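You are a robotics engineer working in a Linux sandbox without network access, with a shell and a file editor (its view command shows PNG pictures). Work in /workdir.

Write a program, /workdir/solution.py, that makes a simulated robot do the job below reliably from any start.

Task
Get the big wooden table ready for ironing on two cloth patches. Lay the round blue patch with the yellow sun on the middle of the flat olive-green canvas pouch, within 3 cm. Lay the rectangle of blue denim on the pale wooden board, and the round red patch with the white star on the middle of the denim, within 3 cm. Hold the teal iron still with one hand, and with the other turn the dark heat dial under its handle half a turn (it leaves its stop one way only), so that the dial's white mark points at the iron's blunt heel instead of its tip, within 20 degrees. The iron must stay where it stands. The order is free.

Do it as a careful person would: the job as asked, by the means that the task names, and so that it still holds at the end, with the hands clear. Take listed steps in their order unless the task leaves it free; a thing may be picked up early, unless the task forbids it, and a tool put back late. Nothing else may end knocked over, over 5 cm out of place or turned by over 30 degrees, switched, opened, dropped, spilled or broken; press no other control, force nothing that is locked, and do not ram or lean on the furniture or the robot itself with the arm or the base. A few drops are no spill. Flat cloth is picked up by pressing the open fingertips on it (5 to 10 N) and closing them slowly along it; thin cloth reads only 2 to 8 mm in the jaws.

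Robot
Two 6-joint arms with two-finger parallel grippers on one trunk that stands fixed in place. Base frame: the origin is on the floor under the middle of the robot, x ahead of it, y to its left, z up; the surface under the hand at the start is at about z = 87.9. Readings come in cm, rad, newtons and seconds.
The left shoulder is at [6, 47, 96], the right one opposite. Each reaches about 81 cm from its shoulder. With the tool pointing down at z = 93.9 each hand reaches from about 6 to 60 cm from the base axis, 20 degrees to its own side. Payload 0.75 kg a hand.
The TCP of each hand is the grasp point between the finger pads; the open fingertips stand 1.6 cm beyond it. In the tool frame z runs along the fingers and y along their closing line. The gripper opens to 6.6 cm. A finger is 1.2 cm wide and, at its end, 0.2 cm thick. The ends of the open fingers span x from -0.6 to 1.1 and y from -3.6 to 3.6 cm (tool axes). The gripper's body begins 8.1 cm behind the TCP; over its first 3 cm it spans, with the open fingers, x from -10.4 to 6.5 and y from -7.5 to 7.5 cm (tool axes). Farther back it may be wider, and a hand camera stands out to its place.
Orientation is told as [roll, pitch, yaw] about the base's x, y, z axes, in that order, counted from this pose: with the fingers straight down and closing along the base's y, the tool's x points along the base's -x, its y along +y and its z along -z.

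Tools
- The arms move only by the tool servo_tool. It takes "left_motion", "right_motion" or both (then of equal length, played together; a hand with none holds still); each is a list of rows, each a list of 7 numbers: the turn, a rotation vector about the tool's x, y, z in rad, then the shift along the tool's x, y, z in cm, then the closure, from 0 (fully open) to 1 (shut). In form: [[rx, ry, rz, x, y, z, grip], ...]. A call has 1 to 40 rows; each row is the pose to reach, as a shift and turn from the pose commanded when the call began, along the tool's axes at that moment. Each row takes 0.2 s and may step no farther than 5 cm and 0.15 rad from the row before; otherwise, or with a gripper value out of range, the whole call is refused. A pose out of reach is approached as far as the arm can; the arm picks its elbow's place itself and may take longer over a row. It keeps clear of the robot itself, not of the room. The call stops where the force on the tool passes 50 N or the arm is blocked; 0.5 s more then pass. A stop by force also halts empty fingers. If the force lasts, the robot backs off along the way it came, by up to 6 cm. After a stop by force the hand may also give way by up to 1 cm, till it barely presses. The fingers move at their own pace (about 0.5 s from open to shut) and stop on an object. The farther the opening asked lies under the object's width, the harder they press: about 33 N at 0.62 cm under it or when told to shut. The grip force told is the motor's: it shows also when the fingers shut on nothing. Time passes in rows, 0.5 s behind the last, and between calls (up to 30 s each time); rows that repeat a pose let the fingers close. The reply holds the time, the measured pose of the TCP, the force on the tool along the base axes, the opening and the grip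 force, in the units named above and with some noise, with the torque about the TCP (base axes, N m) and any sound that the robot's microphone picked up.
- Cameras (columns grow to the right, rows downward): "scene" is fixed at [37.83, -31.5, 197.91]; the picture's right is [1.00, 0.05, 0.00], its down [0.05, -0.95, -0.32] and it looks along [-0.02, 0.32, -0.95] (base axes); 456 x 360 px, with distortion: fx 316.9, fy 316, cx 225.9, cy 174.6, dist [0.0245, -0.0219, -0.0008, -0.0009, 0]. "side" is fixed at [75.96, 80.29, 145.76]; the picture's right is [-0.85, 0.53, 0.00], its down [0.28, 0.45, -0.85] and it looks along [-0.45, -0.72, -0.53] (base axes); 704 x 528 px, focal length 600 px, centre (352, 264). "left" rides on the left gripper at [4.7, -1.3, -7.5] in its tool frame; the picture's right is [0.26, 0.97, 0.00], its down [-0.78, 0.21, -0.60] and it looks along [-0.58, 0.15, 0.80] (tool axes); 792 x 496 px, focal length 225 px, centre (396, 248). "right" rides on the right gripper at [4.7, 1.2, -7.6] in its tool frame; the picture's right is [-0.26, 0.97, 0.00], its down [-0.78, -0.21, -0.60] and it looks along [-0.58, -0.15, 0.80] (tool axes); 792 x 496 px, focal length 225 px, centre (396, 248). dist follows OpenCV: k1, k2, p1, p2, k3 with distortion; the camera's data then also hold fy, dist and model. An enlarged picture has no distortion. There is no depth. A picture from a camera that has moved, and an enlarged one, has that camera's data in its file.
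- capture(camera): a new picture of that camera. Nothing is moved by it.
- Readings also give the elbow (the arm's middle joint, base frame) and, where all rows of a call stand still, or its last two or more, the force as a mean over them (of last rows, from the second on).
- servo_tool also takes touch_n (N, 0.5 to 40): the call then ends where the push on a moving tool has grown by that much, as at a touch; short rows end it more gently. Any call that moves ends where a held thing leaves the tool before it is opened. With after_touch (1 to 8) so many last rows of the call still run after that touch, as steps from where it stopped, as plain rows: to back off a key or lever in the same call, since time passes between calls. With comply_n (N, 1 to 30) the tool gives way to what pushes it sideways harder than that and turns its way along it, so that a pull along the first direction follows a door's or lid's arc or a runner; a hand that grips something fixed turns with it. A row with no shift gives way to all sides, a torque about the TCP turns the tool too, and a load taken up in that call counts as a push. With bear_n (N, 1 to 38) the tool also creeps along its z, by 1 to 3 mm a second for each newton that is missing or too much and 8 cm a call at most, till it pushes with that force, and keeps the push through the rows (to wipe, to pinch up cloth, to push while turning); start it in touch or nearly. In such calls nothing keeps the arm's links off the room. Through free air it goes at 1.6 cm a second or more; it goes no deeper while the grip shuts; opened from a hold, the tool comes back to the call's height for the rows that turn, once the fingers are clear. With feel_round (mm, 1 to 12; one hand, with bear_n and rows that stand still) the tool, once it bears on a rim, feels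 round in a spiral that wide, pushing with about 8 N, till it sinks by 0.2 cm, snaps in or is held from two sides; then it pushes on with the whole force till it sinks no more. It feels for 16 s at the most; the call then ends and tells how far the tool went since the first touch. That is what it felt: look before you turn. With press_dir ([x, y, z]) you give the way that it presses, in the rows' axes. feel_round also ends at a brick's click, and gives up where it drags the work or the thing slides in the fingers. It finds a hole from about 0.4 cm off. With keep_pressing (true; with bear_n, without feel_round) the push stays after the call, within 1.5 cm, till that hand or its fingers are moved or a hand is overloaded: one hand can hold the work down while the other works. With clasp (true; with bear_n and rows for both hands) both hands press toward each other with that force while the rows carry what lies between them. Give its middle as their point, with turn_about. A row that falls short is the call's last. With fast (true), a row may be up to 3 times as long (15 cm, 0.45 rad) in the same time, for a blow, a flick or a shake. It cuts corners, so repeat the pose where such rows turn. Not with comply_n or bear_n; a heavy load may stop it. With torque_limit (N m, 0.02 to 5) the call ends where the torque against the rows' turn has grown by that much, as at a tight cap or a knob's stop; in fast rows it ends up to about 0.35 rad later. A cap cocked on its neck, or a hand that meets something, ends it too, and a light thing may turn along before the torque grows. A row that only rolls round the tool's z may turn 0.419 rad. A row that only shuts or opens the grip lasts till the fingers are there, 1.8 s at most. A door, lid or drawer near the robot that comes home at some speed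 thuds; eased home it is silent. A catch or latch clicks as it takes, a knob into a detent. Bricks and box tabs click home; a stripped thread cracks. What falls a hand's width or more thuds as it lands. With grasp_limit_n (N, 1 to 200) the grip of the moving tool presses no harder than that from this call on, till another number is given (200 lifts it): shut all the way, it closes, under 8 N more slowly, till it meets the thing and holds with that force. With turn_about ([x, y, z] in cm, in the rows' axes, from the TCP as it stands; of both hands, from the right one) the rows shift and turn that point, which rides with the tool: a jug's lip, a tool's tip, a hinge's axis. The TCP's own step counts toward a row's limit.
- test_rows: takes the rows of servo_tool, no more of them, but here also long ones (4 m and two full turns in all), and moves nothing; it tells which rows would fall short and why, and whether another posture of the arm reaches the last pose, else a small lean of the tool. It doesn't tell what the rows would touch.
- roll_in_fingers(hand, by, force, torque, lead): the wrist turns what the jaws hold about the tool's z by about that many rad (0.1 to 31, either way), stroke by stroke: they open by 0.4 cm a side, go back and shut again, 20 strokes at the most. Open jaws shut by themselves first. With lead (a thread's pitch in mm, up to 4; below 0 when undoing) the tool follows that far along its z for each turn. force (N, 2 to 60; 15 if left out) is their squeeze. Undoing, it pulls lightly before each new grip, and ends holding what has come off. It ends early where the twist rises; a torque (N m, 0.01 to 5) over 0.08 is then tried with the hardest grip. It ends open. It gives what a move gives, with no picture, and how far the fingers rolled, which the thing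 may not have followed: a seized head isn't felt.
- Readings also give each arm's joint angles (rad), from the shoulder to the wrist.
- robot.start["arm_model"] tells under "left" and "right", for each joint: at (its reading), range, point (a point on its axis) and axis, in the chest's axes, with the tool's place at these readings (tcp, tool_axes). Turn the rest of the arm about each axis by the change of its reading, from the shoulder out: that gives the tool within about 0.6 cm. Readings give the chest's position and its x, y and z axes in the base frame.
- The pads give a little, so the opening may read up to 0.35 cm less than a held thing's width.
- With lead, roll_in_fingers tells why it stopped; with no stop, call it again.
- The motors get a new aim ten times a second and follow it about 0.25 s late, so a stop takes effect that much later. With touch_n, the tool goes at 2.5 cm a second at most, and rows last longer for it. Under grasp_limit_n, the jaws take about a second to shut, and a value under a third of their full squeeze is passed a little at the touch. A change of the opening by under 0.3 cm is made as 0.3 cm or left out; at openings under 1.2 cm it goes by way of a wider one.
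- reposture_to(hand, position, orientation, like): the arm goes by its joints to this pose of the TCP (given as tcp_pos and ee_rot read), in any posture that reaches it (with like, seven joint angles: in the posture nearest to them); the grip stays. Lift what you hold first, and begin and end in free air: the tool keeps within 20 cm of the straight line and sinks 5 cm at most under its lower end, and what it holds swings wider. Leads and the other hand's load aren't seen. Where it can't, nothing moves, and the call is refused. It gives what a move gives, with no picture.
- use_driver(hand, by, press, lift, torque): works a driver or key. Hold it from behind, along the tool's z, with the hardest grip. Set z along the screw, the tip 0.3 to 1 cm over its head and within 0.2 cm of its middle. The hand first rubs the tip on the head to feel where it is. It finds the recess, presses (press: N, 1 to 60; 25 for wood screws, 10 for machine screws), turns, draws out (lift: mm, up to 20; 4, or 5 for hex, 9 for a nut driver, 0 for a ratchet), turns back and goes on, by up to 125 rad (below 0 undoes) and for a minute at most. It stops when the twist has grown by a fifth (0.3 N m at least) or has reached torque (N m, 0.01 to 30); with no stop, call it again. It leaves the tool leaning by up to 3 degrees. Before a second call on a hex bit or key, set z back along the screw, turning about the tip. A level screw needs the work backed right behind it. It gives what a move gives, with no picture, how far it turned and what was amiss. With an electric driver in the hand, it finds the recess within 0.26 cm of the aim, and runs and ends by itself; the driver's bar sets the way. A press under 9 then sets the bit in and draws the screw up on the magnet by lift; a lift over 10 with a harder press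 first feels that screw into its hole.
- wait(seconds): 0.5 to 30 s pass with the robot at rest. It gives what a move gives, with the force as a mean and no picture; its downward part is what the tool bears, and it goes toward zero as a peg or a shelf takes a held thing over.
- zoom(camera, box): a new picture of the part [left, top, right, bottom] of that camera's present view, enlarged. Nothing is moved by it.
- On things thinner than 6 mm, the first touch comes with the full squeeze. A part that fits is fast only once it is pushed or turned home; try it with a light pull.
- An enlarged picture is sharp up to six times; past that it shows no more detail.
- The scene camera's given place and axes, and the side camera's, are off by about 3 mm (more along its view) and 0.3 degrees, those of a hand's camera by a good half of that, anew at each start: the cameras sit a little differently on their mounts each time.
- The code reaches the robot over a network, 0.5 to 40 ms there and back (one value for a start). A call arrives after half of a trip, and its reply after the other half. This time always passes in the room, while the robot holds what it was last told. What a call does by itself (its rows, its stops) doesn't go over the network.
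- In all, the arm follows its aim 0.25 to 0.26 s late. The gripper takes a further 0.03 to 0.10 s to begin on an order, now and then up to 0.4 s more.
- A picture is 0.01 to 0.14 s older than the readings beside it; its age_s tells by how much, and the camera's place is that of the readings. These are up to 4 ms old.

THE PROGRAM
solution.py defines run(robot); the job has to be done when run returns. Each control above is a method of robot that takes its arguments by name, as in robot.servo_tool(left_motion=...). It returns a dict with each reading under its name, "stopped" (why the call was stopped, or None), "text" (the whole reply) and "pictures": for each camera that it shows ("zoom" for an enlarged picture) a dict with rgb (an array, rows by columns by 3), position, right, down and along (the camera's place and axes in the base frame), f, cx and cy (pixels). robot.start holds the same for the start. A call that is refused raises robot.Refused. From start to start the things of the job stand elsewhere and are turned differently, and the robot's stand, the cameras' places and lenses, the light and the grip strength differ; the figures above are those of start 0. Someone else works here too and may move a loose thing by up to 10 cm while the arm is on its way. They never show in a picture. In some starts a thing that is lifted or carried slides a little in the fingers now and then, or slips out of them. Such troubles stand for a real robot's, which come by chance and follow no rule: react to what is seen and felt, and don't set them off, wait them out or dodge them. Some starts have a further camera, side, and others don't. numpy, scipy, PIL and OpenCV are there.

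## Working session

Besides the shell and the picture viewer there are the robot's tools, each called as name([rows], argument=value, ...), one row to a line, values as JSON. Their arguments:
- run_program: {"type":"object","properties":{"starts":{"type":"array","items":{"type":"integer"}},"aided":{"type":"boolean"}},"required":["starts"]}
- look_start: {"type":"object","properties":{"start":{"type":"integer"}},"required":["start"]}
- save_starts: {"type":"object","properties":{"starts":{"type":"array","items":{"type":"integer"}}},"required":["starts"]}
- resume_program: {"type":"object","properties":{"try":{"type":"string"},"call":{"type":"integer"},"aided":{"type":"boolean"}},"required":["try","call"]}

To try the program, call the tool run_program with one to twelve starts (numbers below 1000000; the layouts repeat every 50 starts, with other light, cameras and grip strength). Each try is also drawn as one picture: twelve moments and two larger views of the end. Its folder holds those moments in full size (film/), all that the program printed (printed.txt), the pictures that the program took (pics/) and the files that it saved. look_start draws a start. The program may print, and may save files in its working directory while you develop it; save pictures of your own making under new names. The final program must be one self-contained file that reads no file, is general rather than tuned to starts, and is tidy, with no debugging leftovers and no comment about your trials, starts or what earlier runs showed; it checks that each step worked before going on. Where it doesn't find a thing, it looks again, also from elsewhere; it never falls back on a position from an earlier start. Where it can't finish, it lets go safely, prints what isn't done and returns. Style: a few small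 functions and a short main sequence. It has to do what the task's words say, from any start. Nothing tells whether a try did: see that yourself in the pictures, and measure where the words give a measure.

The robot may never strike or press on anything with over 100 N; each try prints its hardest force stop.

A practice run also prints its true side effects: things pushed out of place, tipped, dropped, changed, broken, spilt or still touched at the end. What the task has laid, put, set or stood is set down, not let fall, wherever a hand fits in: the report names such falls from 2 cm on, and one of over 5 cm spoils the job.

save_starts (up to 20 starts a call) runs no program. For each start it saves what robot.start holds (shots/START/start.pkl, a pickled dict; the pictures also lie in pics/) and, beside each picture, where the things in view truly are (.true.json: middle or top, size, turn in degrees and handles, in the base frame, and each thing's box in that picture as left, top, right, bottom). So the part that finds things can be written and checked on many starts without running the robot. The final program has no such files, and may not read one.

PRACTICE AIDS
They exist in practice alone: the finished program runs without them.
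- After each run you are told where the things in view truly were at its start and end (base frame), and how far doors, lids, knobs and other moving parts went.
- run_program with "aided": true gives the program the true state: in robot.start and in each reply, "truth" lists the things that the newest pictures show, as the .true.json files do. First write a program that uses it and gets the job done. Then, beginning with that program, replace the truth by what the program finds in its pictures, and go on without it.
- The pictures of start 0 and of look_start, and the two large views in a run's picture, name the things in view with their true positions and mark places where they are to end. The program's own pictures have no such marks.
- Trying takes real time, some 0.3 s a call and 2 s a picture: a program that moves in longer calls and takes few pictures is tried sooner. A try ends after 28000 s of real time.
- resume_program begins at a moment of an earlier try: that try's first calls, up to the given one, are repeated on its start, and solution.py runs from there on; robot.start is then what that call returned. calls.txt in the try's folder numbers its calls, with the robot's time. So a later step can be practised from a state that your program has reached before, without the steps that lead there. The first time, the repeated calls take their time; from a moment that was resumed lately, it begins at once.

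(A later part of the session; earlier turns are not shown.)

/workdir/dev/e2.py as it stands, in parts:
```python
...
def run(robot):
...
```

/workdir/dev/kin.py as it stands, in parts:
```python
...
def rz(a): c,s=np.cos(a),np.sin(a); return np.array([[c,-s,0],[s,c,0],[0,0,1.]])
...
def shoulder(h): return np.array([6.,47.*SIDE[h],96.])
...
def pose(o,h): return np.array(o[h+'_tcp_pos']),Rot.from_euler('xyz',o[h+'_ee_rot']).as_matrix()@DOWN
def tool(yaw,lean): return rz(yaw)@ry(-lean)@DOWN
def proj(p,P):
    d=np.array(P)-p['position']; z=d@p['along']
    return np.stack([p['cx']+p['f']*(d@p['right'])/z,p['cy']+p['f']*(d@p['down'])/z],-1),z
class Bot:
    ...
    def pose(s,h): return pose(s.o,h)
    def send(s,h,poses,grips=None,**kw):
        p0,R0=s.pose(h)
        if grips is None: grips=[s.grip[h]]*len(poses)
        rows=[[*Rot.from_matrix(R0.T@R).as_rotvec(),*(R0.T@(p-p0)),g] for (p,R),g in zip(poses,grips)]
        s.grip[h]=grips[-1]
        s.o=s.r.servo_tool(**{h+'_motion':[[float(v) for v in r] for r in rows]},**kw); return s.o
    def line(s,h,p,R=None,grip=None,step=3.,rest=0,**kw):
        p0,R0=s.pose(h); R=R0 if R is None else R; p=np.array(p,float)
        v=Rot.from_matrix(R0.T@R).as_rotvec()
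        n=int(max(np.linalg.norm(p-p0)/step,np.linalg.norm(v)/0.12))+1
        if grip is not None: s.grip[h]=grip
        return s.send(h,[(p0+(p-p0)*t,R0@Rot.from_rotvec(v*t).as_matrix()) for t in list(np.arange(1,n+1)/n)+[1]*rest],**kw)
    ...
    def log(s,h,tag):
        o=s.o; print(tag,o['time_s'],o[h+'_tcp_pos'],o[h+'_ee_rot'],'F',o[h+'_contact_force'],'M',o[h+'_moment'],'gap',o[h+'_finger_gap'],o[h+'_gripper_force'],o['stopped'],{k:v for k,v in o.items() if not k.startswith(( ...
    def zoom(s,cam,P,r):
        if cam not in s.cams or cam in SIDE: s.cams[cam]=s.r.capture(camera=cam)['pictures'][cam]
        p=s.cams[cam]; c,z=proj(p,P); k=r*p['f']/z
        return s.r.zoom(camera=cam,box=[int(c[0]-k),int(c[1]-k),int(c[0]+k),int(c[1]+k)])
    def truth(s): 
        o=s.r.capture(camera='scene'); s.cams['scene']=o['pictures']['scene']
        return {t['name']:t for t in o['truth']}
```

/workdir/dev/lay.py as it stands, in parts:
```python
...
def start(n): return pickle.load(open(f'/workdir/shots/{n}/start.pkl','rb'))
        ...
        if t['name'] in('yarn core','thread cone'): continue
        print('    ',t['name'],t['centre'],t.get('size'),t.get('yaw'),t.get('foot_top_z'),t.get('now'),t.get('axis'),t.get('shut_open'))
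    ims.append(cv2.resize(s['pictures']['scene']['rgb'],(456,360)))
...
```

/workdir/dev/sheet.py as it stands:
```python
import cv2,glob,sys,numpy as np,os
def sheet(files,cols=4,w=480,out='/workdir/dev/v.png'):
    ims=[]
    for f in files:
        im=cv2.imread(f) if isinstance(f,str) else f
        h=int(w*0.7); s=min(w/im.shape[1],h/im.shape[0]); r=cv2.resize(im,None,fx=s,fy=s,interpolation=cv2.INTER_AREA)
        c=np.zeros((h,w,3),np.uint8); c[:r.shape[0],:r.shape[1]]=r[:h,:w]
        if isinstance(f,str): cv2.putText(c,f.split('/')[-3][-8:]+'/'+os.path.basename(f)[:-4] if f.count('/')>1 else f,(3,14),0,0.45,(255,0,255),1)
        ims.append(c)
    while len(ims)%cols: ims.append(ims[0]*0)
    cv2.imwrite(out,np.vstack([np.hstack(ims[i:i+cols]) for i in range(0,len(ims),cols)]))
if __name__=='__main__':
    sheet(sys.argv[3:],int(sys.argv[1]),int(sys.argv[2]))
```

View /workdir/dev/v.png

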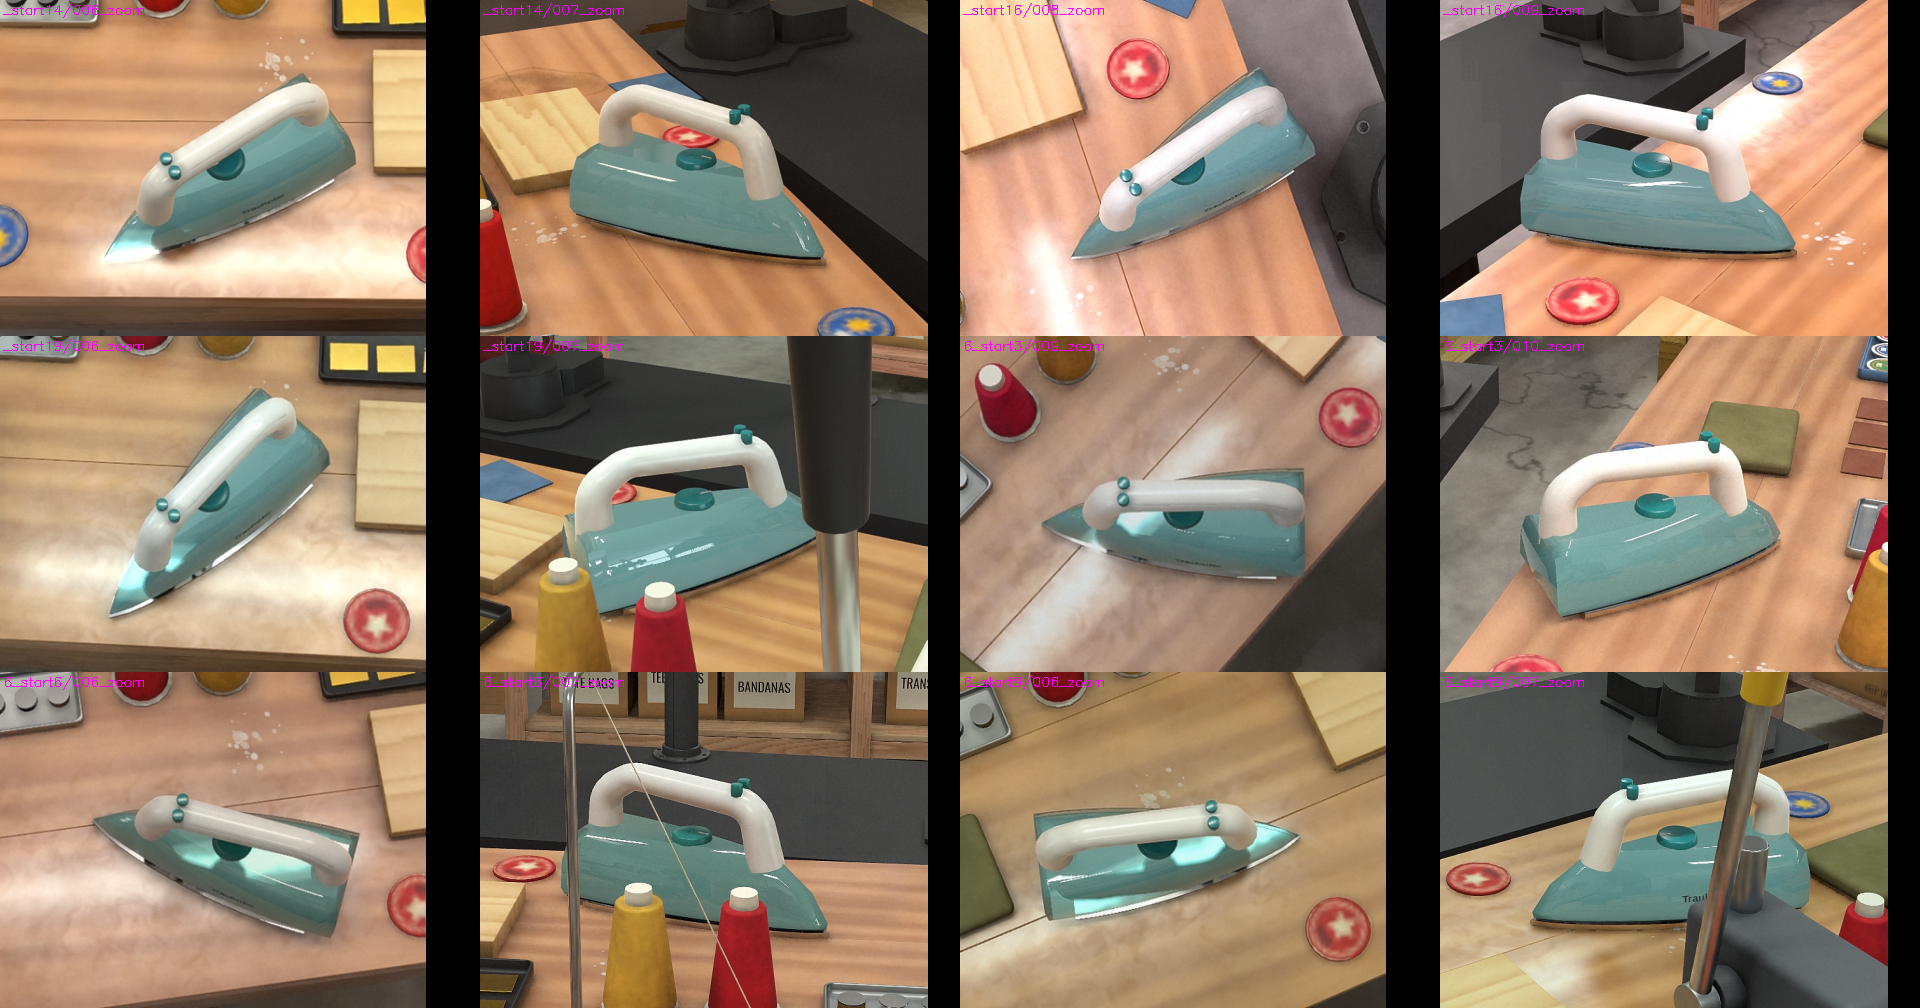

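```bash
cd /workdir; cat > dev/prof.py <<'E'
import sys,json,pickle; sys.path.insert(0,'dev')
from kin import *
out=[]
for n,cam,mode in ((6,'side','xz'),(16,'side','xz'),(3,'scene','xy'),(16,'scene','xy')):
    D=pickle.load(open(f'runs/006_start{n}/d.pkl','rb')); T={t['name']:t for t in D['truth']}['iron']; p=D['iron_'+cam]
    k=30; X,Z=np.meshgrid(np.arange(-15,15,1/k),np.arange(16,-1,-1/k))
    L=np.stack([X,0*X,Z],-1) if mode=='xz' else np.stack([X,Z-8,0*X+1],-1)
    P=L@rz(np.radians(T['yaw'])).T+[*T['centre'][:2],T['foot_top_z'][0]]
    u=proj(p,P)[0].astype(np.float32)-.5; im=cv2.remap(p['rgb'][...,::-1],u[...,0],u[...,1],1)
    for x in range(-14,15,2):
        cv2.putText(im,str(x),((x+15)*k,12),0,.4,(255,0,255))
        for z in range(0,16,2): cv2.circle(im,((x+15)*k,(16-z)*k),2,(0,0,255),-1); cv2.putText(im,str(z if mode=='xz' else z-8),(0,(16-z)*k),0,.4,(255,0,255))
    out.append(im)
cv2.imwrite('dev/v.png',np.vstack([np.hstack(out[:2]),np.hstack(out[2:])]))
E
python3 dev/prof.py
```

```text
(no output)
```

View /workdir/dev/v.png

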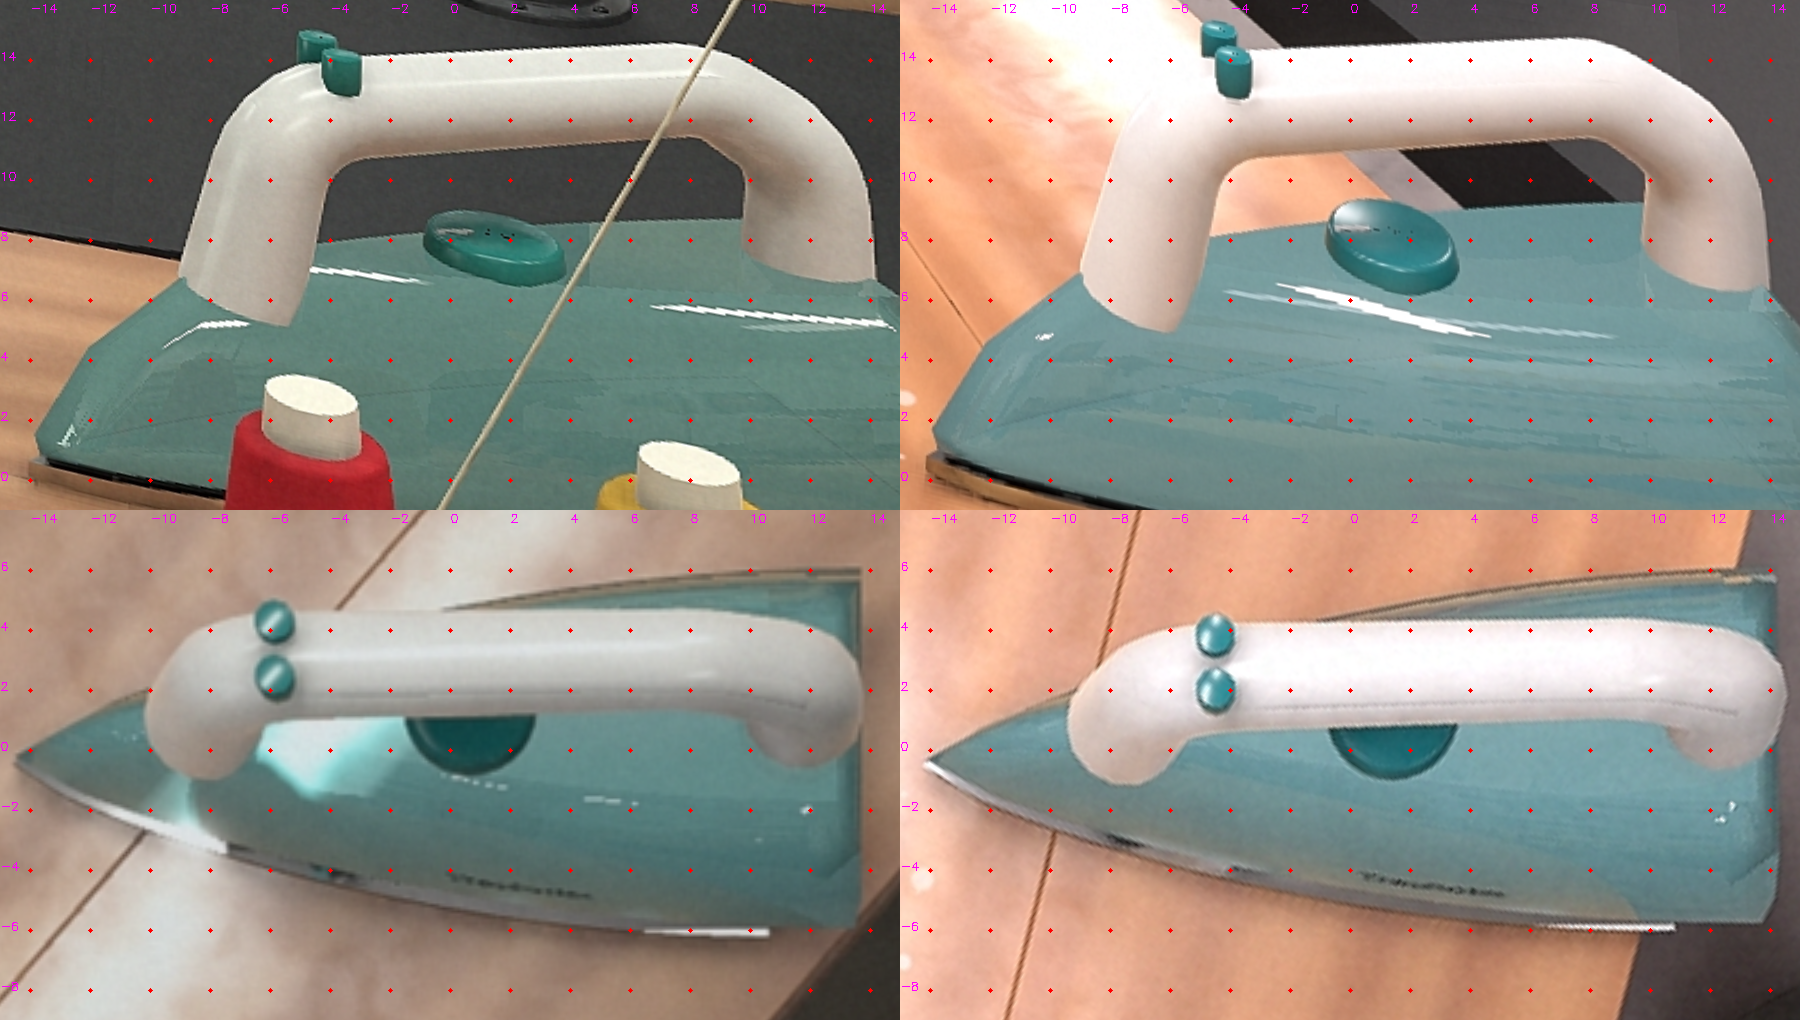

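```bash
cd /workdir; cat > dev/vis.py <<'E'
from scipy.spatial import ConvexHull
def ring(r, z, x=0.0, y=0.0, n=24):
    a = np.linspace(0, 2 * np.pi, n, endpoint=False)
    return np.c_[x + r * np.cos(a), y + r * np.sin(a), np.full(n, z)]
def slab(length, width, *heights):
    return np.array([[x * length / 2, y * width / 2, z] for x in (-1, 1) for y in (-1, 1) for z in heights])
def ball(x, z, r):
    return np.vstack([ring(r * np.cos(e), z + r * np.sin(e), x) for e in np.linspace(-1.5, 1.5, 11)])
def iron_parts(body,handle,dial,button):
    B=np.array([[x,s*y,z] for x,y,z in body for s in(-1,1)])
    K=[ring(r,z,x) if i in(0,len(handle)-1) else ball(x,z,r) for i,(x,z,r) in enumerate(handle)]
    parts=[('teal',B),('dial',np.vstack([ring(dial[0],dial[1],1.5),ring(dial[2],dial[3],1.5)]))]
    parts+=[('white',np.vstack(K[i:i+2])) for i in range(len(K)-1)]
    parts+=[('dial',np.vstack([ring(button[2],z,button[0],s*button[1]) for z in button[3:]])) for s in(-1,1)]
    return parts
BODY=[(-13.8,0.1,0.8),(-10,2.0,.8),(-6,3.4,.8),(-2,4.4,.8),(2,5.0,.8),(7,5.5,.8),(13.8,5.6,.8),(-12,0.3,4.2),(-8.5,1,6.2),(-3,2,7.1),(3,2.6,7.4),(13,3,7.2),(-8,2.3,4),(-2,3.9,4.6),(5,4.8,4.8),(13.8,5.1,4.8)]
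HANDLE=[(-7.2,6.2,1.75),(-6.0,10.8,1.65),(-4,12.4,1.5),(8,13.0,1.45),(11,11.3,1.65),(11.8,7.2,1.8)]
DIAL=(2.0,7.4,1.85,8.3); BUTTON=(-4,.85,.6,13.8,15.)
DISC=np.vstack([ring(3.4,0.03),ring(3.5,0.15),ring(3.4,0.27)])
SHAPES={'blue patch':[('blue',DISC)],'red patch':[('red',DISC)],'denim':[('blue',slab(11,8.5,0,.3))],'board':[('pale',slab(24,14,2))],
 'pouch':[('olive',np.vstack([ball(0,0,.8)+c for c in slab(15.4,10.4,.8,1.2)]))],'iron':iron_parts(BODY,HANDLE,DIAL,BUTTON)}
TRUE={'blue patch':'iron-on patch','red patch':'sew-on patch','denim':'stiffened denim cuff','board':'sanded sign board','pouch':'stiff canvas pouch','iron':'iron'}
TINTS={'blue':(-1,0,1),'red':(1,-1,0),'olive':(-1.6,1.6,-.6),'pale':(-1.6,3,-1.1),'teal':(-1.6,1.6,0),'white':(.7,-.3,.9),'dial':(-1,.4,0)}
class Thing:
    def __init__(s,name,at,yaw): s.name,s.at,s.yaw=name,np.array(at,float),yaw
    def place(s,P): return np.asarray(P)@rz(s.yaw).T+s.at
def true_things(truth):
    T={t['name']:t for t in truth}
    return {k:Thing(k,[*T[v]['centre'][:2],T[v]['foot_top_z'][0]],np.radians(T[v]['yaw']+(90 if k=='denim' else 0))) for k,v in TRUE.items() if v in T}
class View:
    def __init__(s,pic):
        s.at=np.array(pic['position'],float); s.axes=np.array([pic['right'],pic['down'],pic['along']]).T
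        s.f=np.array([pic['f'],pic.get('fy',pic['f'])]); s.c=np.array([pic['cx'],pic['cy']])-0.5
        rgb=pic['rgb']
        if 'dist' in pic: rgb=cv2.undistort(rgb,np.array([[s.f[0],0,s.c[0]],[0,s.f[1],s.c[1]],[0,0,1]]),np.array(pic['dist'],float))
        s.rgb=cv2.GaussianBlur(rgb.astype(np.float32),(0,0),0.7)
        s.log=np.log(s.rgb+25)
        top=s.rgb.max(2); s.robot=((top<85)&(top-s.rgb.min(2)<10+0.2*top)).astype(np.float32)
    def project(s,P):
        d=(P-s.at)@s.axes
        return d[...,:2]/np.maximum(d[...,2:],0.5)*s.f+s.c
    def sample(s,img,uv,border=0):
        uv=uv.astype(np.float32)
        return cv2.remap(img,uv[...,0],uv[...,1],cv2.INTER_LINEAR,borderValue=border)
def outline(view,thing,spacing=4):
    hulls=[]
    for tint,P in SHAPES[thing.name]:
        P=thing.place(P); uv=view.project(P); hull=ConvexHull(uv,qhull_options='QJ'); hulls.append((tint,P,uv,hull))
    out=[]
    for i,(tint,P,uv,hull) in enumerate(hulls):
        k=np.r_[hull.vertices,hull.vertices[0]]; side=np.diff(uv[k],axis=0); L=np.linalg.norm(side,axis=1)+1e-9; run=np.r_[0,np.cumsum(L)]
        at=np.arange(spacing/2,run[-1],max(spacing,run[-1]/400)); j=np.searchsorted(run,at)-1; t=((at-run[j])/L[j])[:,None]
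        pts=P[k[j]]*(1-t)+P[k[j+1]]*t; nor=side[j][:,::-1]*[1,-1]/L[j,None]; px=view.project(pts)
        ahead=(P-view.at)@view.axes[:,2]>1
        keep=ahead[k[j]]&ahead[k[j+1]]
        for m,(other,_,_,h) in enumerate(hulls):
            if m>i or(m!=i and other==tint): keep&=((px+nor)@h.equations[:,:2].T+h.equations[:,2]).max(1)>0
        out.append((pts[keep],nor[keep],np.tile(TINTS[tint],(keep.sum(),1)),np.c_[np.full(len(j),i),k[j],k[j+1],t][keep]))
    return [np.vstack(a) for a in zip(*out)]
def snap(view,thing,reach):
    pts,nor,tint,ids=outline(view,thing)
    steps=np.linspace(-1.4,1.4,29)*reach
    uv=view.project(pts)[:,None]+steps[:,None]*nor[:,None]
    along=nor[:,None,::-1]*[1,-1]
    prof=sum(np.einsum('nsc,nc->ns',view.sample(view.log,uv+a*along),tint) for a in(-1.3,0,1.3))/3
    seen=view.sample(view.robot,uv,1).max(1)<0.3
    drop=cv2.filter2D(prof,-1,np.array([[1,2,3,3,0,-3,-3,-2,-1]])/9)[:,3:-3]
    k=drop[:,1:-1].argmax(1)+1; a,b,c=(drop[np.arange(len(k)),k+d] for d in(-1,0,1))
    off=steps[k+3]+np.clip((a-c)/(2*(a-2*b+c)-1e-9),-1,1)*(steps[1]-steps[0])
    good=seen&(b>=np.maximum(a,c))&(b>0.03)
    return pts[good],nor[good],off[good],np.minimum(b[good]/0.12,1),seen.sum(),len(seen),ids[good]
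def fit(view,things,reaches,thing_play,camera_play=np.full(6,1e-6),pivot=None):
    play=np.r_[camera_play,np.tile([thing_play,thing_play,thing_play/10],len(things))]
    total=np.zeros(len(play)); pivot=view.at if pivot is None else pivot
    for reach in reaches:
        J,r,w=[],[],[]
        for i,thing in enumerate(things):
            pts,nor,off,weight,seen,n,_=snap(view,thing,reach)
            thing.match=(np.abs(off)<reach/2).sum()/max(seen,1); thing.seen=seen/n
            d=(pts-view.at)@view.axes; g=nor*view.f/d[:,2:]
            g=np.c_[g,-(g*d[:,:2]).sum(1)/d[:,2]]@view.axes.T
            rows=np.zeros((len(g),len(play)))
            rows[:,:3],rows[:,3:6]=-g,-np.cross(pts-pivot,g)
            rows[:,6+3*i:9+3*i]=np.c_[g[:,:2],np.cross(pts-thing.at,g)[:,2]]
            J.append(rows); r.append(off); w.append(weight)
        J,r,w=np.vstack(J),np.concatenate(r),np.concatenate(w)
        step=np.zeros(len(play))
        for scale in reach*np.array([2,1,.5,.3,.3]):
            k=w/(1+((r-J@step)/scale)**2)**2/(reach/2)**2
            H=J.T@(J*k[:,None])+np.diag(play**-2)
            step=np.linalg.solve(H,J.T@(k*r)-total/play**2)
        total+=step; turn=Rot.from_rotvec(step[3:6]).as_matrix()
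        view.at=pivot+step[:3]+turn@(view.at-pivot); view.axes=turn@view.axes; pivot=pivot+step[:3]
        for thing,(dx,dy,dyaw) in zip(things,step[6:].reshape(-1,3)):
            thing.at=thing.at+[dx,dy,0]; thing.yaw+=dyaw
    return total,np.sqrt(np.diag(np.linalg.inv(H)))
def draw(view,things,z=1):
    im=cv2.resize(view.rgb.astype(np.uint8)[...,::-1],None,fx=z,fy=z)
    for t in things:
        for u in view.project(outline(view,t)[0]): cv2.circle(im,tuple(int(round((v+.5)*z-.5)) for v in u),1,(255,0,255),-1)
    return im
def load(f):
    import json
    p=json.load(open(f[:-4]+'.json')); p['rgb']=cv2.imread(f)[...,::-1]; return p
HAND_PLAY=np.array([.7,.7,.7,.05,.05,.05])
E
cat > dev/bundle.py <<'E'
import sys,json,pickle,glob; sys.path.insert(0,'dev')
from kin import *; from sheet import sheet
exec(open('dev/vis.py').read())
from scipy.optimize import least_squares
np.set_printoptions(precision=2,suppress=True,linewidth=200)
V=[]
for f in sorted(glob.glob('runs/006_start*/d.pkl')):
    D=pickle.load(open(f,'rb'))
    for cam in('scene','side'): V.append((View(D['iron_'+cam]),true_things(D['truth'])['iron']))
x0=np.r_[np.ravel(BODY),np.ravel(HANDLE),DIAL,BUTTON]; nb=len(BODY)*3; nh=nb+len(HANDLE)*3
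mk=lambda x:iron_parts(x[:nb].reshape(-1,3),x[nb:nh].reshape(-1,3),x[nh:nh+4],x[nh+4:])
x=x0.copy(); tot=[np.zeros(3) for v in V]
for it in range(7):
    SHAPES['iron']=mk(x); base=mk(x); dP=[[ (q[1]-p[1])/.01 for p,q in zip(base,mk(x+.01*e))] for e in np.eye(len(x))]
    dP=[np.array([d[i] for d in dP]) for i in range(len(base))]
    JJ=[];rr=[];ww=[]
    for vi,(v,t) in enumerate(V):
        tot[vi]+=fit(v,[t],[10,6,4] if it==0 else [4],1e-3,np.array([.5,.5,.5,.003,.003,.008]),t.at+[0,0,7])[0][:3]
        pts,nor,off,w,_,_,ids=snap(v,t,6 if it<3 else 4)
        d=(pts-v.at)@v.axes; g=nor*v.f/d[:,2:]; g=np.c_[g,-(g*d[:,:2]).sum(1)/d[:,2]]@v.axes.T; gl=g@rz(t.yaw)
        J=np.array([(dP[int(i)][:,int(a)]*(1-s)+dP[int(i)][:,int(b)]*s)@gg for (i,a,b,s),gg in zip(ids,gl)])
        C=np.zeros((len(J),3*len(V))); C[:,3*vi:3*vi+3]=-g
        JJ.append(np.c_[J,C]); rr.append(off); ww.append(w)
    J,r,w=np.vstack(JJ),np.concatenate(rr),np.concatenate(ww); s=np.zeros(J.shape[1]); pl=np.r_[np.full(len(x),.3),np.full(3*len(V),.5)]; pl[nh+3]=.005; pl[nh+3]=0.3; pl[len(x)-1]=.01
    for sc in(4,2,1.5,1.5):
        k=w/(1+((r-J@s)/sc)**2)**2/9; s=np.linalg.solve(J.T@(J*k[:,None])+np.diag(pl**-2),J.T@(k*r)-np.r_[x-x0,np.ravel(tot)]/pl**2)
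    x+=s[:len(x)]; print(it,np.median(abs(r)),np.mean(abs(r)<1.5))
print(x[:nb].reshape(-1,3).round(2).tolist(),x[nb:nh].reshape(-1,3).round(2).tolist(),x[nh:]); print(np.mean(tot,0),np.std(tot,0))
sheet([draw(v,[t]) for v,t in V[:4]+V[6:8]],3,620)
E
python3 dev/bundle.py
cat > dev/t1.py <<'E'
import sys,json,pickle,glob; sys.path.insert(0,'dev')
from kin import *; from sheet import sheet; from lay import *
exec(open('dev/vis.py').read())
np.set_printoptions(precision=2,suppress=True,linewidth=200)
for f in '003_left 005_left 008_left 010_left 021_right 024_right 026_right 028_right'.split():
  for names in ([['blue patch'],['blue patch','pouch']] if 'left' in f else [['denim'],['denim','board','red patch']]):
    v=View(load(f'runs/005_start0/pics/{f}.png')); T=true_things(truth(0)); L=[T[k] for k in names]
    piv=v.at+v.axes@np.array([0,-.6,8.9])
    tot,sd=fit(v,L,[25,15,8,5,3,3],.15,HAND_PLAY,piv)
    print(f,tot[:3],np.degrees(tot[3:6]),np.degrees(sd[3:6]),[(round(t.match,2),round(t.seen,2)) for t in L].__repr__().replace('np.float64',''))
E
python3 dev/t1.py
```

```text
0 1.2604219578792157 0.5495064313490876
1 0.5722150693581347 0.7233412322274881
2 0.5638626658274624 0.7398350029463759
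3 0.4992040443680187 0.7828014184397163
4 0.4792230861948052 0.7984037836240023
5 0.482821760021822 0.8024217365623154
6 0.48548048362164964 0.8038926570333235
[[-14.06, 0.19, 0.81], [-10.01, 2.02, 0.85], [-5.97, 3.32, 0.87], [-1.98, 4.32, 0.8], [1.98, 5.06, 0.73], [7.03, 5.65, 0.61], [13.81, 5.95, 1.1], [-12.02, 0.12, 4.32], [-8.51, 0.94, 6.29], [-3.0, 1.89, 7.02], [3.02, 2.55, 7.3], [13.09, 3.22, 7.34], [-7.92, 2.1, 3.94], [-1.99, 3.84, 4.59], [5.03, 4.42, 4.69], [13.98, 4.98, 4.95]] [[-7.02, 6.37, 1.9], [-5.85, 10.74, 1.75], [-4.21, 12.72, 1.42], [8.35, 13.31, 1.3], [11.48, 10.92, 1.67], [11.96, 7.45, 1.91]] [ 2.04  7.44  1.9   8.14 -4.02  0.83  0.53 13.73 15.  ]
[-0.18 -0.12 -0.08] [0.35 0.5  0.31]
003_left [0.14 0.   0.09] [0.35 0.87 0.15] [1.78 1.78 2.26] [((0.96), (1.0))]
003_left [-0.05 -0.06  0.06] [0.58 0.03 0.64] [0.28 0.42 0.56] [((0.93), (1.0)), ((0.96), (0.66))]
005_left [ 0.2  -0.08 -0.05] [1.33 1.73 0.17] [1.35 1.4  1.87] [((1.0), (0.92))]
005_left [-0.02  0.01 -0.09] [ 0.67 -0.07  0.7 ] [0.18 0.25 0.54] [((1.0), (0.91)), ((0.99), (0.61))]
008_left [ 0.03 -0.01 -0.27] [0.46 1.03 0.56] [1.02 1.17 1.92] [((1.0), (0.5))]
008_left [-0.01 -0.   -0.3 ] [0.88 0.   0.84] [0.12 0.21 0.54] [((1.0), (0.5)), ((0.9), (0.51))]
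010_left [-0.44  0.11 -0.12] [-1.   -1.99 -0.58] [0.94 1.56 1.94] [((0.9), (0.59))]
010_left [-0.37  0.08  0.1 ] [-0.18  0.73 -0.06] [0.13 0.25 0.54] [((0.83), (0.63)), ((0.78), (0.46))]
021_right [-0.25  0.12  0.45] [2.09 1.39 0.63] [1.16 0.97 0.87] [((1.0), (0.96))]
021_right [-0.1   0.36  0.46] [0.86 2.14 0.13] [0.21 0.2  0.32] [((1.0), (0.96)), ((0.83), (0.61)), ((1.0), (0.54))]
024_right [-0.21  0.11  0.27] [2.2  1.65 0.27] [0.85 0.53 0.85] [((1.0), (0.69))]
024_right [-0.17  0.2   0.28] [ 1.43  1.97 -0.21] [0.38 0.14 0.46] [((1.0), (0.69)), ((0.94), (0.59)), ((0.0), (0.0))]
026_right [-0.2   0.14  0.12] [ 1.62  1.39 -0.01] [0.53 0.27 0.84] [((1.0), (0.61))]
026_right [-0.21  0.13  0.12] [ 1.26  1.59 -0.36] [0.24 0.09 0.45] [((1.0), (0.61)), ((0.96), (0.48)), ((0.0), (0.0))]
028_right [-0.22  0.13  0.05] [ 1.83  1.19 -0.09] [0.45 0.22 0.83] [((1.0), (0.74))]
028_right [-0.2   0.15  0.06] [ 1.41  1.7  -0.36] [0.21 0.1  0.44] [((1.0), (0.75)), ((0.83), (0.5)), ((0.0), (0.0))]
```

View /workdir/dev/v.png

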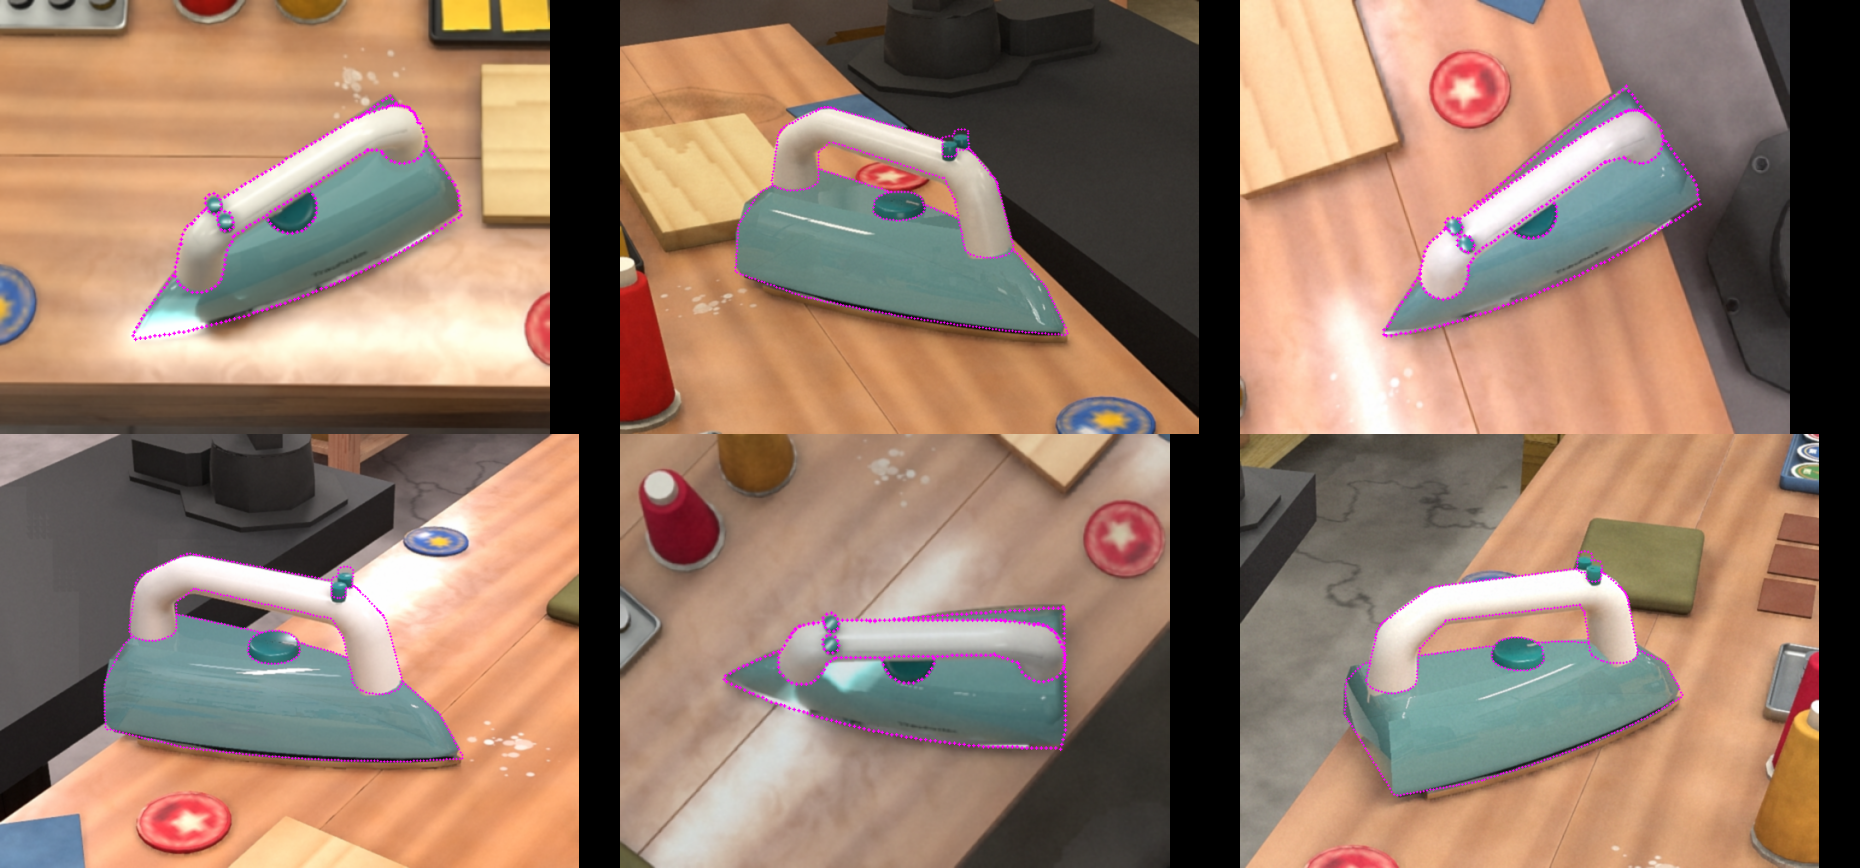

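```bash
cd /workdir; python3 - <<'E'
import re
s=open('dev/vis.py').read()
s=re.sub(r"BODY=.*\n","BODY=[(-14.0,0.2,0.8),(-10,2.0,.8),(-6,3.3,.8),(-2,4.3,.8),(2,5.05,.8),(7,5.6,.8),(13.8,5.8,1.0),(-12,0.15,4.3),(-8.5,.95,6.3),(-3,1.9,7.0),(3,2.55,7.3),(13.1,3.2,7.35),(-8,2.1,4),(-2,3.8,4.6),(5,4.4,4.7),(14,5.0,4.9)]\n",s,1)
s=re.sub(r"HANDLE=.*\n","HANDLE=[(-7.02,6.37,1.9),(-5.85,10.74,1.75),(-4.21,12.72,1.42),(8.35,13.31,1.3),(11.48,10.92,1.67),(11.96,7.45,1.91)]\n",s,1)
s=re.sub(r"DIAL=.*\n","DIAL=(2.04,7.4,1.9,8.2); BUTTON=(-4,.83,.55,13.7,14.5)\n",s,1)
open('dev/vis.py','w').write(s)
E
cat > dev/e1.py <<'E'
np.set_printoptions(precision=2,suppress=True)
def err(b,h,names):
    o=b.r.capture(camera=h); p,R=b.pose(h); T=true_things(o['truth']); b.T.update({t['name']:t for t in o['truth']})
    v=View(o['pictures'][h]); tot,sd=fit(v,[T[k] for k in names if k in T],[25,15,8,5,3,3],.1,HAND_PLAY,p)
    dR=Rot.from_rotvec(tot[3:6]).as_matrix(); b.slope=np.degrees((dR@R)[2,1]).round(1)
    return tot[:3],dR
def run(robot):
    b=Bot(robot); b.cams['side']=robot.start['pictures']['side']
    b.T={t['name']:t for t in robot.start['truth']}
    for h,names,L in (('left',['blue patch','pouch'],[(0,7,20),(0.2,12,20),(0.2,20,10),(0.5,10,10),(0.1,4,10)]),('right',['denim','board'],[(0,7,20),(0,14,20),(0.4,10,10)])):
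      for g0,F,n in L:
        name=TRUE[names[0]]; c=np.array(b.T[name]['centre'])
        d=c-shoulder(h); R0=tool(np.arctan2(d[1],d[0])*0.3,0.0)
        if b.pose(h)[0][2]>110: b.line(h,c+[0,0,22],R0,grip=g0)
        b.line(h,c+[0,0,7],R0,grip=g0); dp,dR=err(b,h,names); R=dR.T@R0
        b.line(h,c+[0,0,4]-dp,R,step=1)
        b.line(h,c+[0,0,2.6]-dp,R,step=1)
        P=b.pose(h)
        b.send(h,[P]*12,bear_n=F); err(b,h,names); z0=b.pose(h)[0][2]; F0=b.o[h+'_contact_force']
        P=b.pose(h)
        b.send(h,[P]*(n+2),list(np.linspace(g0,1,n))+[1,1],bear_n=F); gap=b.o[h+'_finger_gap']; z1=b.pose(h)[0][2]
        b.zoom('side',c+[0,0,2],7)
        p,_=b.pose(h); sl=b.slope
        b.line(h,p+[0,0,4],R,step=1); err(b,h,names); t=b.T[name]
        print(names[0],g0,F,n,'slope',sl,F0,'z',z0,z1,'gap',gap,b.o[h+'_finger_gap'],np.array(t['centre'])-c,t['size'],t['tilt'],t['foot_top_z'])
        if b.o[h+'_finger_gap']>0.05:
            b.zoom('side',c+[0,0,3],7)
            b.line(h,p+[0,0,.3],R,step=1); P=b.pose(h); b.send(h,[P]*8,list(np.linspace(1,0,8)))
            b.line(h,p+[0,0,5],R,step=1); err(b,h,names); t=b.T[name]; print('   laid',np.array(t['centre'])-c,t['size'])
E
cat dev/kin.py dev/vis.py dev/e1.py > solution.py
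```

```text
<stdin>:3: DeprecationWarning: 'count' is passed as positional argument
<stdin>:4: DeprecationWarning: 'count' is passed as positional argument
<stdin>:5: DeprecationWarning: 'count' is passed as positional argument
```

run_program(starts=[0], aided=true)

```text
start 0: the program ran to its end; ended at 105 s after 82 calls; force stops 0; side effects: none; picture: runs/007_start0/film.png
truly, at the start (base frame, cm): iron-on patch middle [38.1, 28.9, 88.1], turned -131.0 degrees; stiff canvas pouch middle [48.2, 42.4, 88.9], turned -15.0 degrees; stiffened denim cuff middle [27.9, -36.7, 88.1], turned 171.0 degrees; sanded sign board middle [45.9, -24.2, 88.9], turned -96.0 degrees; sew-on patch middle [33.8, -7.6, 88.1], turned 72.0 degrees; iron middle [44.6, 13.6, 95.5], turned 172.0 degrees; iron heat dial middle [43.1, 13.8, 95.8], turned to 0.0 degrees (shut 0.0, open 270.0); yarn core middle [57.6, -47.5, 90.4], turned -96.0 degrees; thread cone middle [58.9, -54.7, 93.7], turned -146.0 degrees; yarn core middle [58.2, -41.5, 90.4], turned -96.0 degrees; yarn core middle [58.8, -35.6, 90.4], turned -96.0 degrees; thread cone middle [64.5, 10.1, 93.7], turned 108.0 degrees
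truly, at the end (base frame, cm): iron-on patch middle [38.4, 27.3, 88.1], turned -131.0 degrees; stiff canvas pouch middle [48.2, 42.4, 88.9], turned -15.0 degrees; stiffened denim cuff middle [33.2, -42.2, 88.1], turned 172.0 degrees; sanded sign board middle [45.9, -24.2, 88.9], turned -96.0 degrees; sew-on patch middle [33.8, -7.6, 88.1], turned 72.0 degrees; iron middle [44.6, 13.6, 95.5], turned 172.0 degrees; iron heat dial middle [43.1, 13.8, 95.8], turned to 0.0 degrees (shut 0.0, open 270.0); yarn core middle [57.6, -47.5, 90.4], turned -96.0 degrees; yarn core middle [58.2, -41.5, 90.4], turned -96.0 degrees; yarn core middle [58.8, -35.6, 90.4], turned -96.0 degrees; steel bobbin middle [65.2, 26.7, 88.9], turned -96.0 degrees; steel bobbin middle [64.8, 23.1, 88.9], turned -96.0 degrees; bobbin dish middle [64.8, 23.1, 88.5], turned -96.0 degrees; leather label middle [62.5, 40.5, 88.1], turned -94.0 degrees; wound bobbin middle [64.4, 19.6, 88.9], turned -96.0 degrees; thread cone middle [58.9, -54.7, 93.7], turned -146.0 degrees
truly, parts that move: iron heat dial turns from 0 (shut) to 270 (open) degrees: 0 at the start, 0 to 0 on the way, 0 at the end
blue patch 0 7 20 slope 0.5 [3.7, -1.2, 15.1] z 89.84 89.82 gap 0.0 0.0 [ 0.1 -0.3  0. ] [7.0, 7.0, 0.3] 0 [87.9, 88.2]
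blue patch 0.2 12 20 slope -0.5 [-0.9, 0.7, 19.1] z 89.9 89.86 gap 0.0 0.0 [ 0.1 -0.4  0. ] [7.0, 7.0, 0.3] 0 [87.9, 88.2]
blue patch 0.2 20 10 slope -0.7 [-3.4, -0.1, 26.8] z 89.9 89.83 gap 0.0 0.0 [ 0.1 -0.4  0. ] [7.0, 7.0, 0.3] 0 [87.9, 88.2]
blue patch 0.5 10 10 slope -1.2 [-2.3, 2.4, 13.1] z 89.88 89.84 gap 0.0 0.0 [ 0.  -0.1  0. ] [7.0, 7.0, 0.3] 0 [87.9, 88.2]
blue patch 0.1 4 10 slope -0.2 [6.1, -3.1, 11.4] z 89.87 89.87 gap 0.0 0.0 [ 0.  -0.4  0. ] [7.0, 7.0, 0.3] 0 [87.9, 88.2]
denim 0 7 20 slope -0.4 [1.6, -1.4, 19.3] z 89.57 89.54 gap 0.0 0.0 [ 5.1 -5.5  0. ] [8.5, 11.0, 0.3] 0 [87.9, 88.2]
denim 0 14 20 slope -0.2 [-4.6, 0.1, 16.9] z 89.83 89.83 gap 0.0 0.0 [0.2 0.  0. ] [8.5, 11.0, 0.3] 0 [87.9, 88.2]
denim 0.4 10 10 slope 0.1 [-3.5, 0.1, 14.4] z 89.84 89.84 gap 0.0 0.0 [0. 0. 0.] [8.5, 11.0, 0.3] 0 [87.9, 88.2]
```

```bash
cd /workdir; cat > dev/e1.py <<'E'
np.set_printoptions(precision=2,suppress=True)
def err(b,h,names):
    o=b.r.capture(camera=h); p,R=b.pose(h); T=true_things(o['truth']); b.T.update({t['name']:t for t in o['truth']})
    v=View(o['pictures'][h]); tot,sd=fit(v,[T[k] for k in names if k in T],[25,15,8,5,3,3],.1,HAND_PLAY,p)
    dR=Rot.from_rotvec(tot[3:6]).as_matrix(); b.slope=np.degrees((dR@R)[2,1]).round(1)
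    return tot[:3],dR
def run(robot):
    b=Bot(robot); b.cams['side']=robot.start['pictures']['side']
    b.T={t['name']:t for t in robot.start['truth']}
    for h,names,L in (('left',['blue patch','pouch'],[(0.1,7,'half',0),(0.1,7,'one',0),(0.1,7,'lim',0),(0.1,7,'lim',0.4)]),('right',['denim','board'],[(0,7,'half',0),(0,7,'one',0),(0,7,'lim',0)])):
      for g0,F,n,lean in L:
        name=TRUE[names[0]]; c=np.array(b.T[name]['centre'])
        d=c-shoulder(h); R0=tool(np.arctan2(d[1],d[0])*0.3,lean)
        if b.pose(h)[0][2]>110: b.line(h,c+[0,0,22],R0,grip=g0)
        for k in range(3):
            b.line(h,c+[0,0,5],R0,grip=g0,grasp_limit_n=200); dp,dR=err(b,h,names); R=dR.T@R0
            c1=c; c=np.array(b.T[name]['centre'])
            if np.linalg.norm(c-c1)<1: break
        b.line(h,c+[0,0,2.6]-dp,R,step=1)
        P=b.pose(h)
        b.send(h,[P]*12,bear_n=F); err(b,h,names); z0=b.pose(h)[0][2]; F0=b.o[h+'_contact_force']
        P=b.pose(h); t0=b.o['time_s']
        if n=='half':
            for a,e in((g0,.4),(.4,.75)):
                b.send(h,[b.pose(h)]*6,list(np.linspace(a,e,6)),bear_n=F); o=b.zoom('side',c+[0,0,1],5); print('  ',b.o[h+'_finger_gap'],b.o[h+'_gripper_force'],[t['size'] for t in o['truth'] if t['name']==name])
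            b.send(h,[b.pose(h)]*3,[1]*3,bear_n=F)
        if n=='one': b.send(h,[P]*4,[1]*4,bear_n=F)
        if n=='lim': b.send(h,[P]*6,[1]*6,bear_n=F,grasp_limit_n=20)
        gap=b.o[h+'_finger_gap']; z1=b.pose(h)[0][2]; t0=b.o['time_s']-t0
        p,_=b.pose(h); sl=b.slope
        b.line(h,p+[0,0,4],R,step=1); err(b,h,names); t=b.T[name]
        print(names[0],g0,F,n,round(t0,1),'slope',sl,F0,'z',z0,z1,'gap',gap,b.o[h+'_finger_gap'],np.array(t['centre'])-c,t['size'],t['tilt'],t['foot_top_z'])
        if b.o[h+'_finger_gap']>0.05:
            b.zoom('side',c+[0,0,3],7)
            b.line(h,p+[0,0,.3],R,step=1); P=b.pose(h); b.send(h,[P]*8,list(np.linspace(1,0,8)))
            b.line(h,p+[0,0,5],R,step=1); err(b,h,names); t=b.T[name]; print('   laid',np.array(t['centre'])-c,t['size'])
E
cat dev/kin.py dev/vis.py dev/e1.py > solution.py
```

```text
(no output)
```

run_program(starts=[2], aided=true)

```text
start 2: the program ran to its end; ended at 77 s after 66 calls; force stops 0; side effects: none; picture: runs/008_start2/film.png
truly, at the start (base frame, cm): iron-on patch middle [41.6, 31.9, 88.1], turned -103.0 degrees; stiff canvas pouch middle [55.0, 37.0, 89.0], turned 83.0 degrees; stiffened denim cuff middle [41.0, -28.5, 88.1], turned -21.0 degrees; sanded sign board middle [54.2, -22.7, 89.0], turned -90.0 degrees; sew-on patch middle [36.0, -6.6, 88.1], turned -68.0 degrees; iron middle [43.4, 16.9, 95.5], turned 177.0 degrees; iron heat dial middle [41.9, 16.9, 95.9], turned to 0.0 degrees (shut 0.0, open 270.0)
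truly, at the end (base frame, cm): iron-on patch middle [40.3, 23.9, 88.1], turned -109.0 degrees; stiff canvas pouch middle [55.0, 37.0, 89.0], turned 83.0 degrees; stiffened denim cuff middle [39.8, -21.1, 88.1], turned -21.0 degrees; sanded sign board middle [54.2, -22.7, 89.0], turned -90.0 degrees; sew-on patch middle [36.0, -6.6, 88.1], turned -68.0 degrees; iron middle [43.3, 15.4, 95.5], turned -177.0 degrees; iron heat dial middle [41.8, 15.4, 95.9], turned to 0.0 degrees (shut 0.0, open 270.0); steel bobbin middle [70.5, 27.1, 88.9], turned -90.0 degrees; bobbin dish middle [70.5, 27.1, 88.6], turned -90.0 degrees; wound bobbin middle [70.5, 23.5, 88.9], turned -90.0 degrees; brass tag middle [69.3, -19.1, 88.5], turned -93.0 degrees; steel bobbin middle [70.4, 30.7, 88.9], turned -90.0 degrees; brass tag middle [69.2, -13.9, 88.5], turned -86.0 degrees; yarn core middle [70.7, -31.9, 90.5], turned -90.0 degrees; leather label middle [66.4, 44.0, 88.1], turned -88.0 degrees; thread cone middle [71.5, 14.1, 93.7], turned 114.0 degrees
truly, parts that move: iron heat dial turns from 0 (shut) to 270 (open) degrees: 0 at the start, 0 to 0 on the way, 0 at the end
   4.14 4.1 [[7.0, 7.0, 0.3]]
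   1.75 2.0 [[7.0, 7.0, 0.3]]
blue patch 0.1 7 half 5.9 slope 0.0 [5.5, -3.2, 15.0] z 89.83 89.85 gap 0.0 0.0 [-0.2 -1.4  0. ] [7.0, 7.0, 0.3] 0 [88.0, 88.3]
blue patch 0.1 7 one 1.8 slope -1.4 [1.7, -1.7, 15.0] z 89.94 89.89 gap 0.0 0.0 [-0.4 -2.8  0. ] [7.0, 7.0, 0.3] 0 [88.0, 88.3]
blue patch 0.1 7 lim 3.2 slope -0.8 [0.5, -0.3, 9.4] z 89.88 89.88 gap 0.0 0.0 [-0.4 -2.   0. ] [7.0, 7.0, 0.3] 0 [88.0, 88.3]
blue patch 0.1 7 lim 3.2 slope -2.1 [-7.9, 6.9, 9.9] z 90.32 90.2 gap 0.0 0.0 [-0.3 -1.8  0. ] [7.0, 7.0, 0.3] 0 [88.0, 88.3]
   4.07 2.9 [[8.5, 11.0, 0.3]]
   1.84 3.9 [[8.5, 11.0, 0.3]]
denim 0 7 half 5.1 slope 0.1 [4.8, 3.1, 13.0] z 89.83 89.86 gap 0.0 0.0 [-0.2  1.3  0. ] [8.5, 11.0, 0.3] 0 [88.0, 88.3]
denim 0 7 one 1.8 slope 1.2 [3.6, 2.6, 10.0] z 89.84 89.76 gap 0.0 0.0 [-0.5  3.1  0. ] [8.5, 11.0, 0.3] 0 [88.0, 88.3]
denim 0 7 lim 3.2 slope 2.1 [1.6, 1.3, 13.5] z 89.86 89.77 gap 0.0 0.0 [-0.5  3.   0. ] [8.5, 11.0, 0.3] 0 [88.0, 88.3]
```

```bash
cd /workdir; python3 dev/sheet.py 4 480 runs/008_start2/pics/*zoom.png $(ls runs/007_start0/pics/*zoom.png | sed -n '1p;3p;6p;7p')
```

```text
(no output)
```

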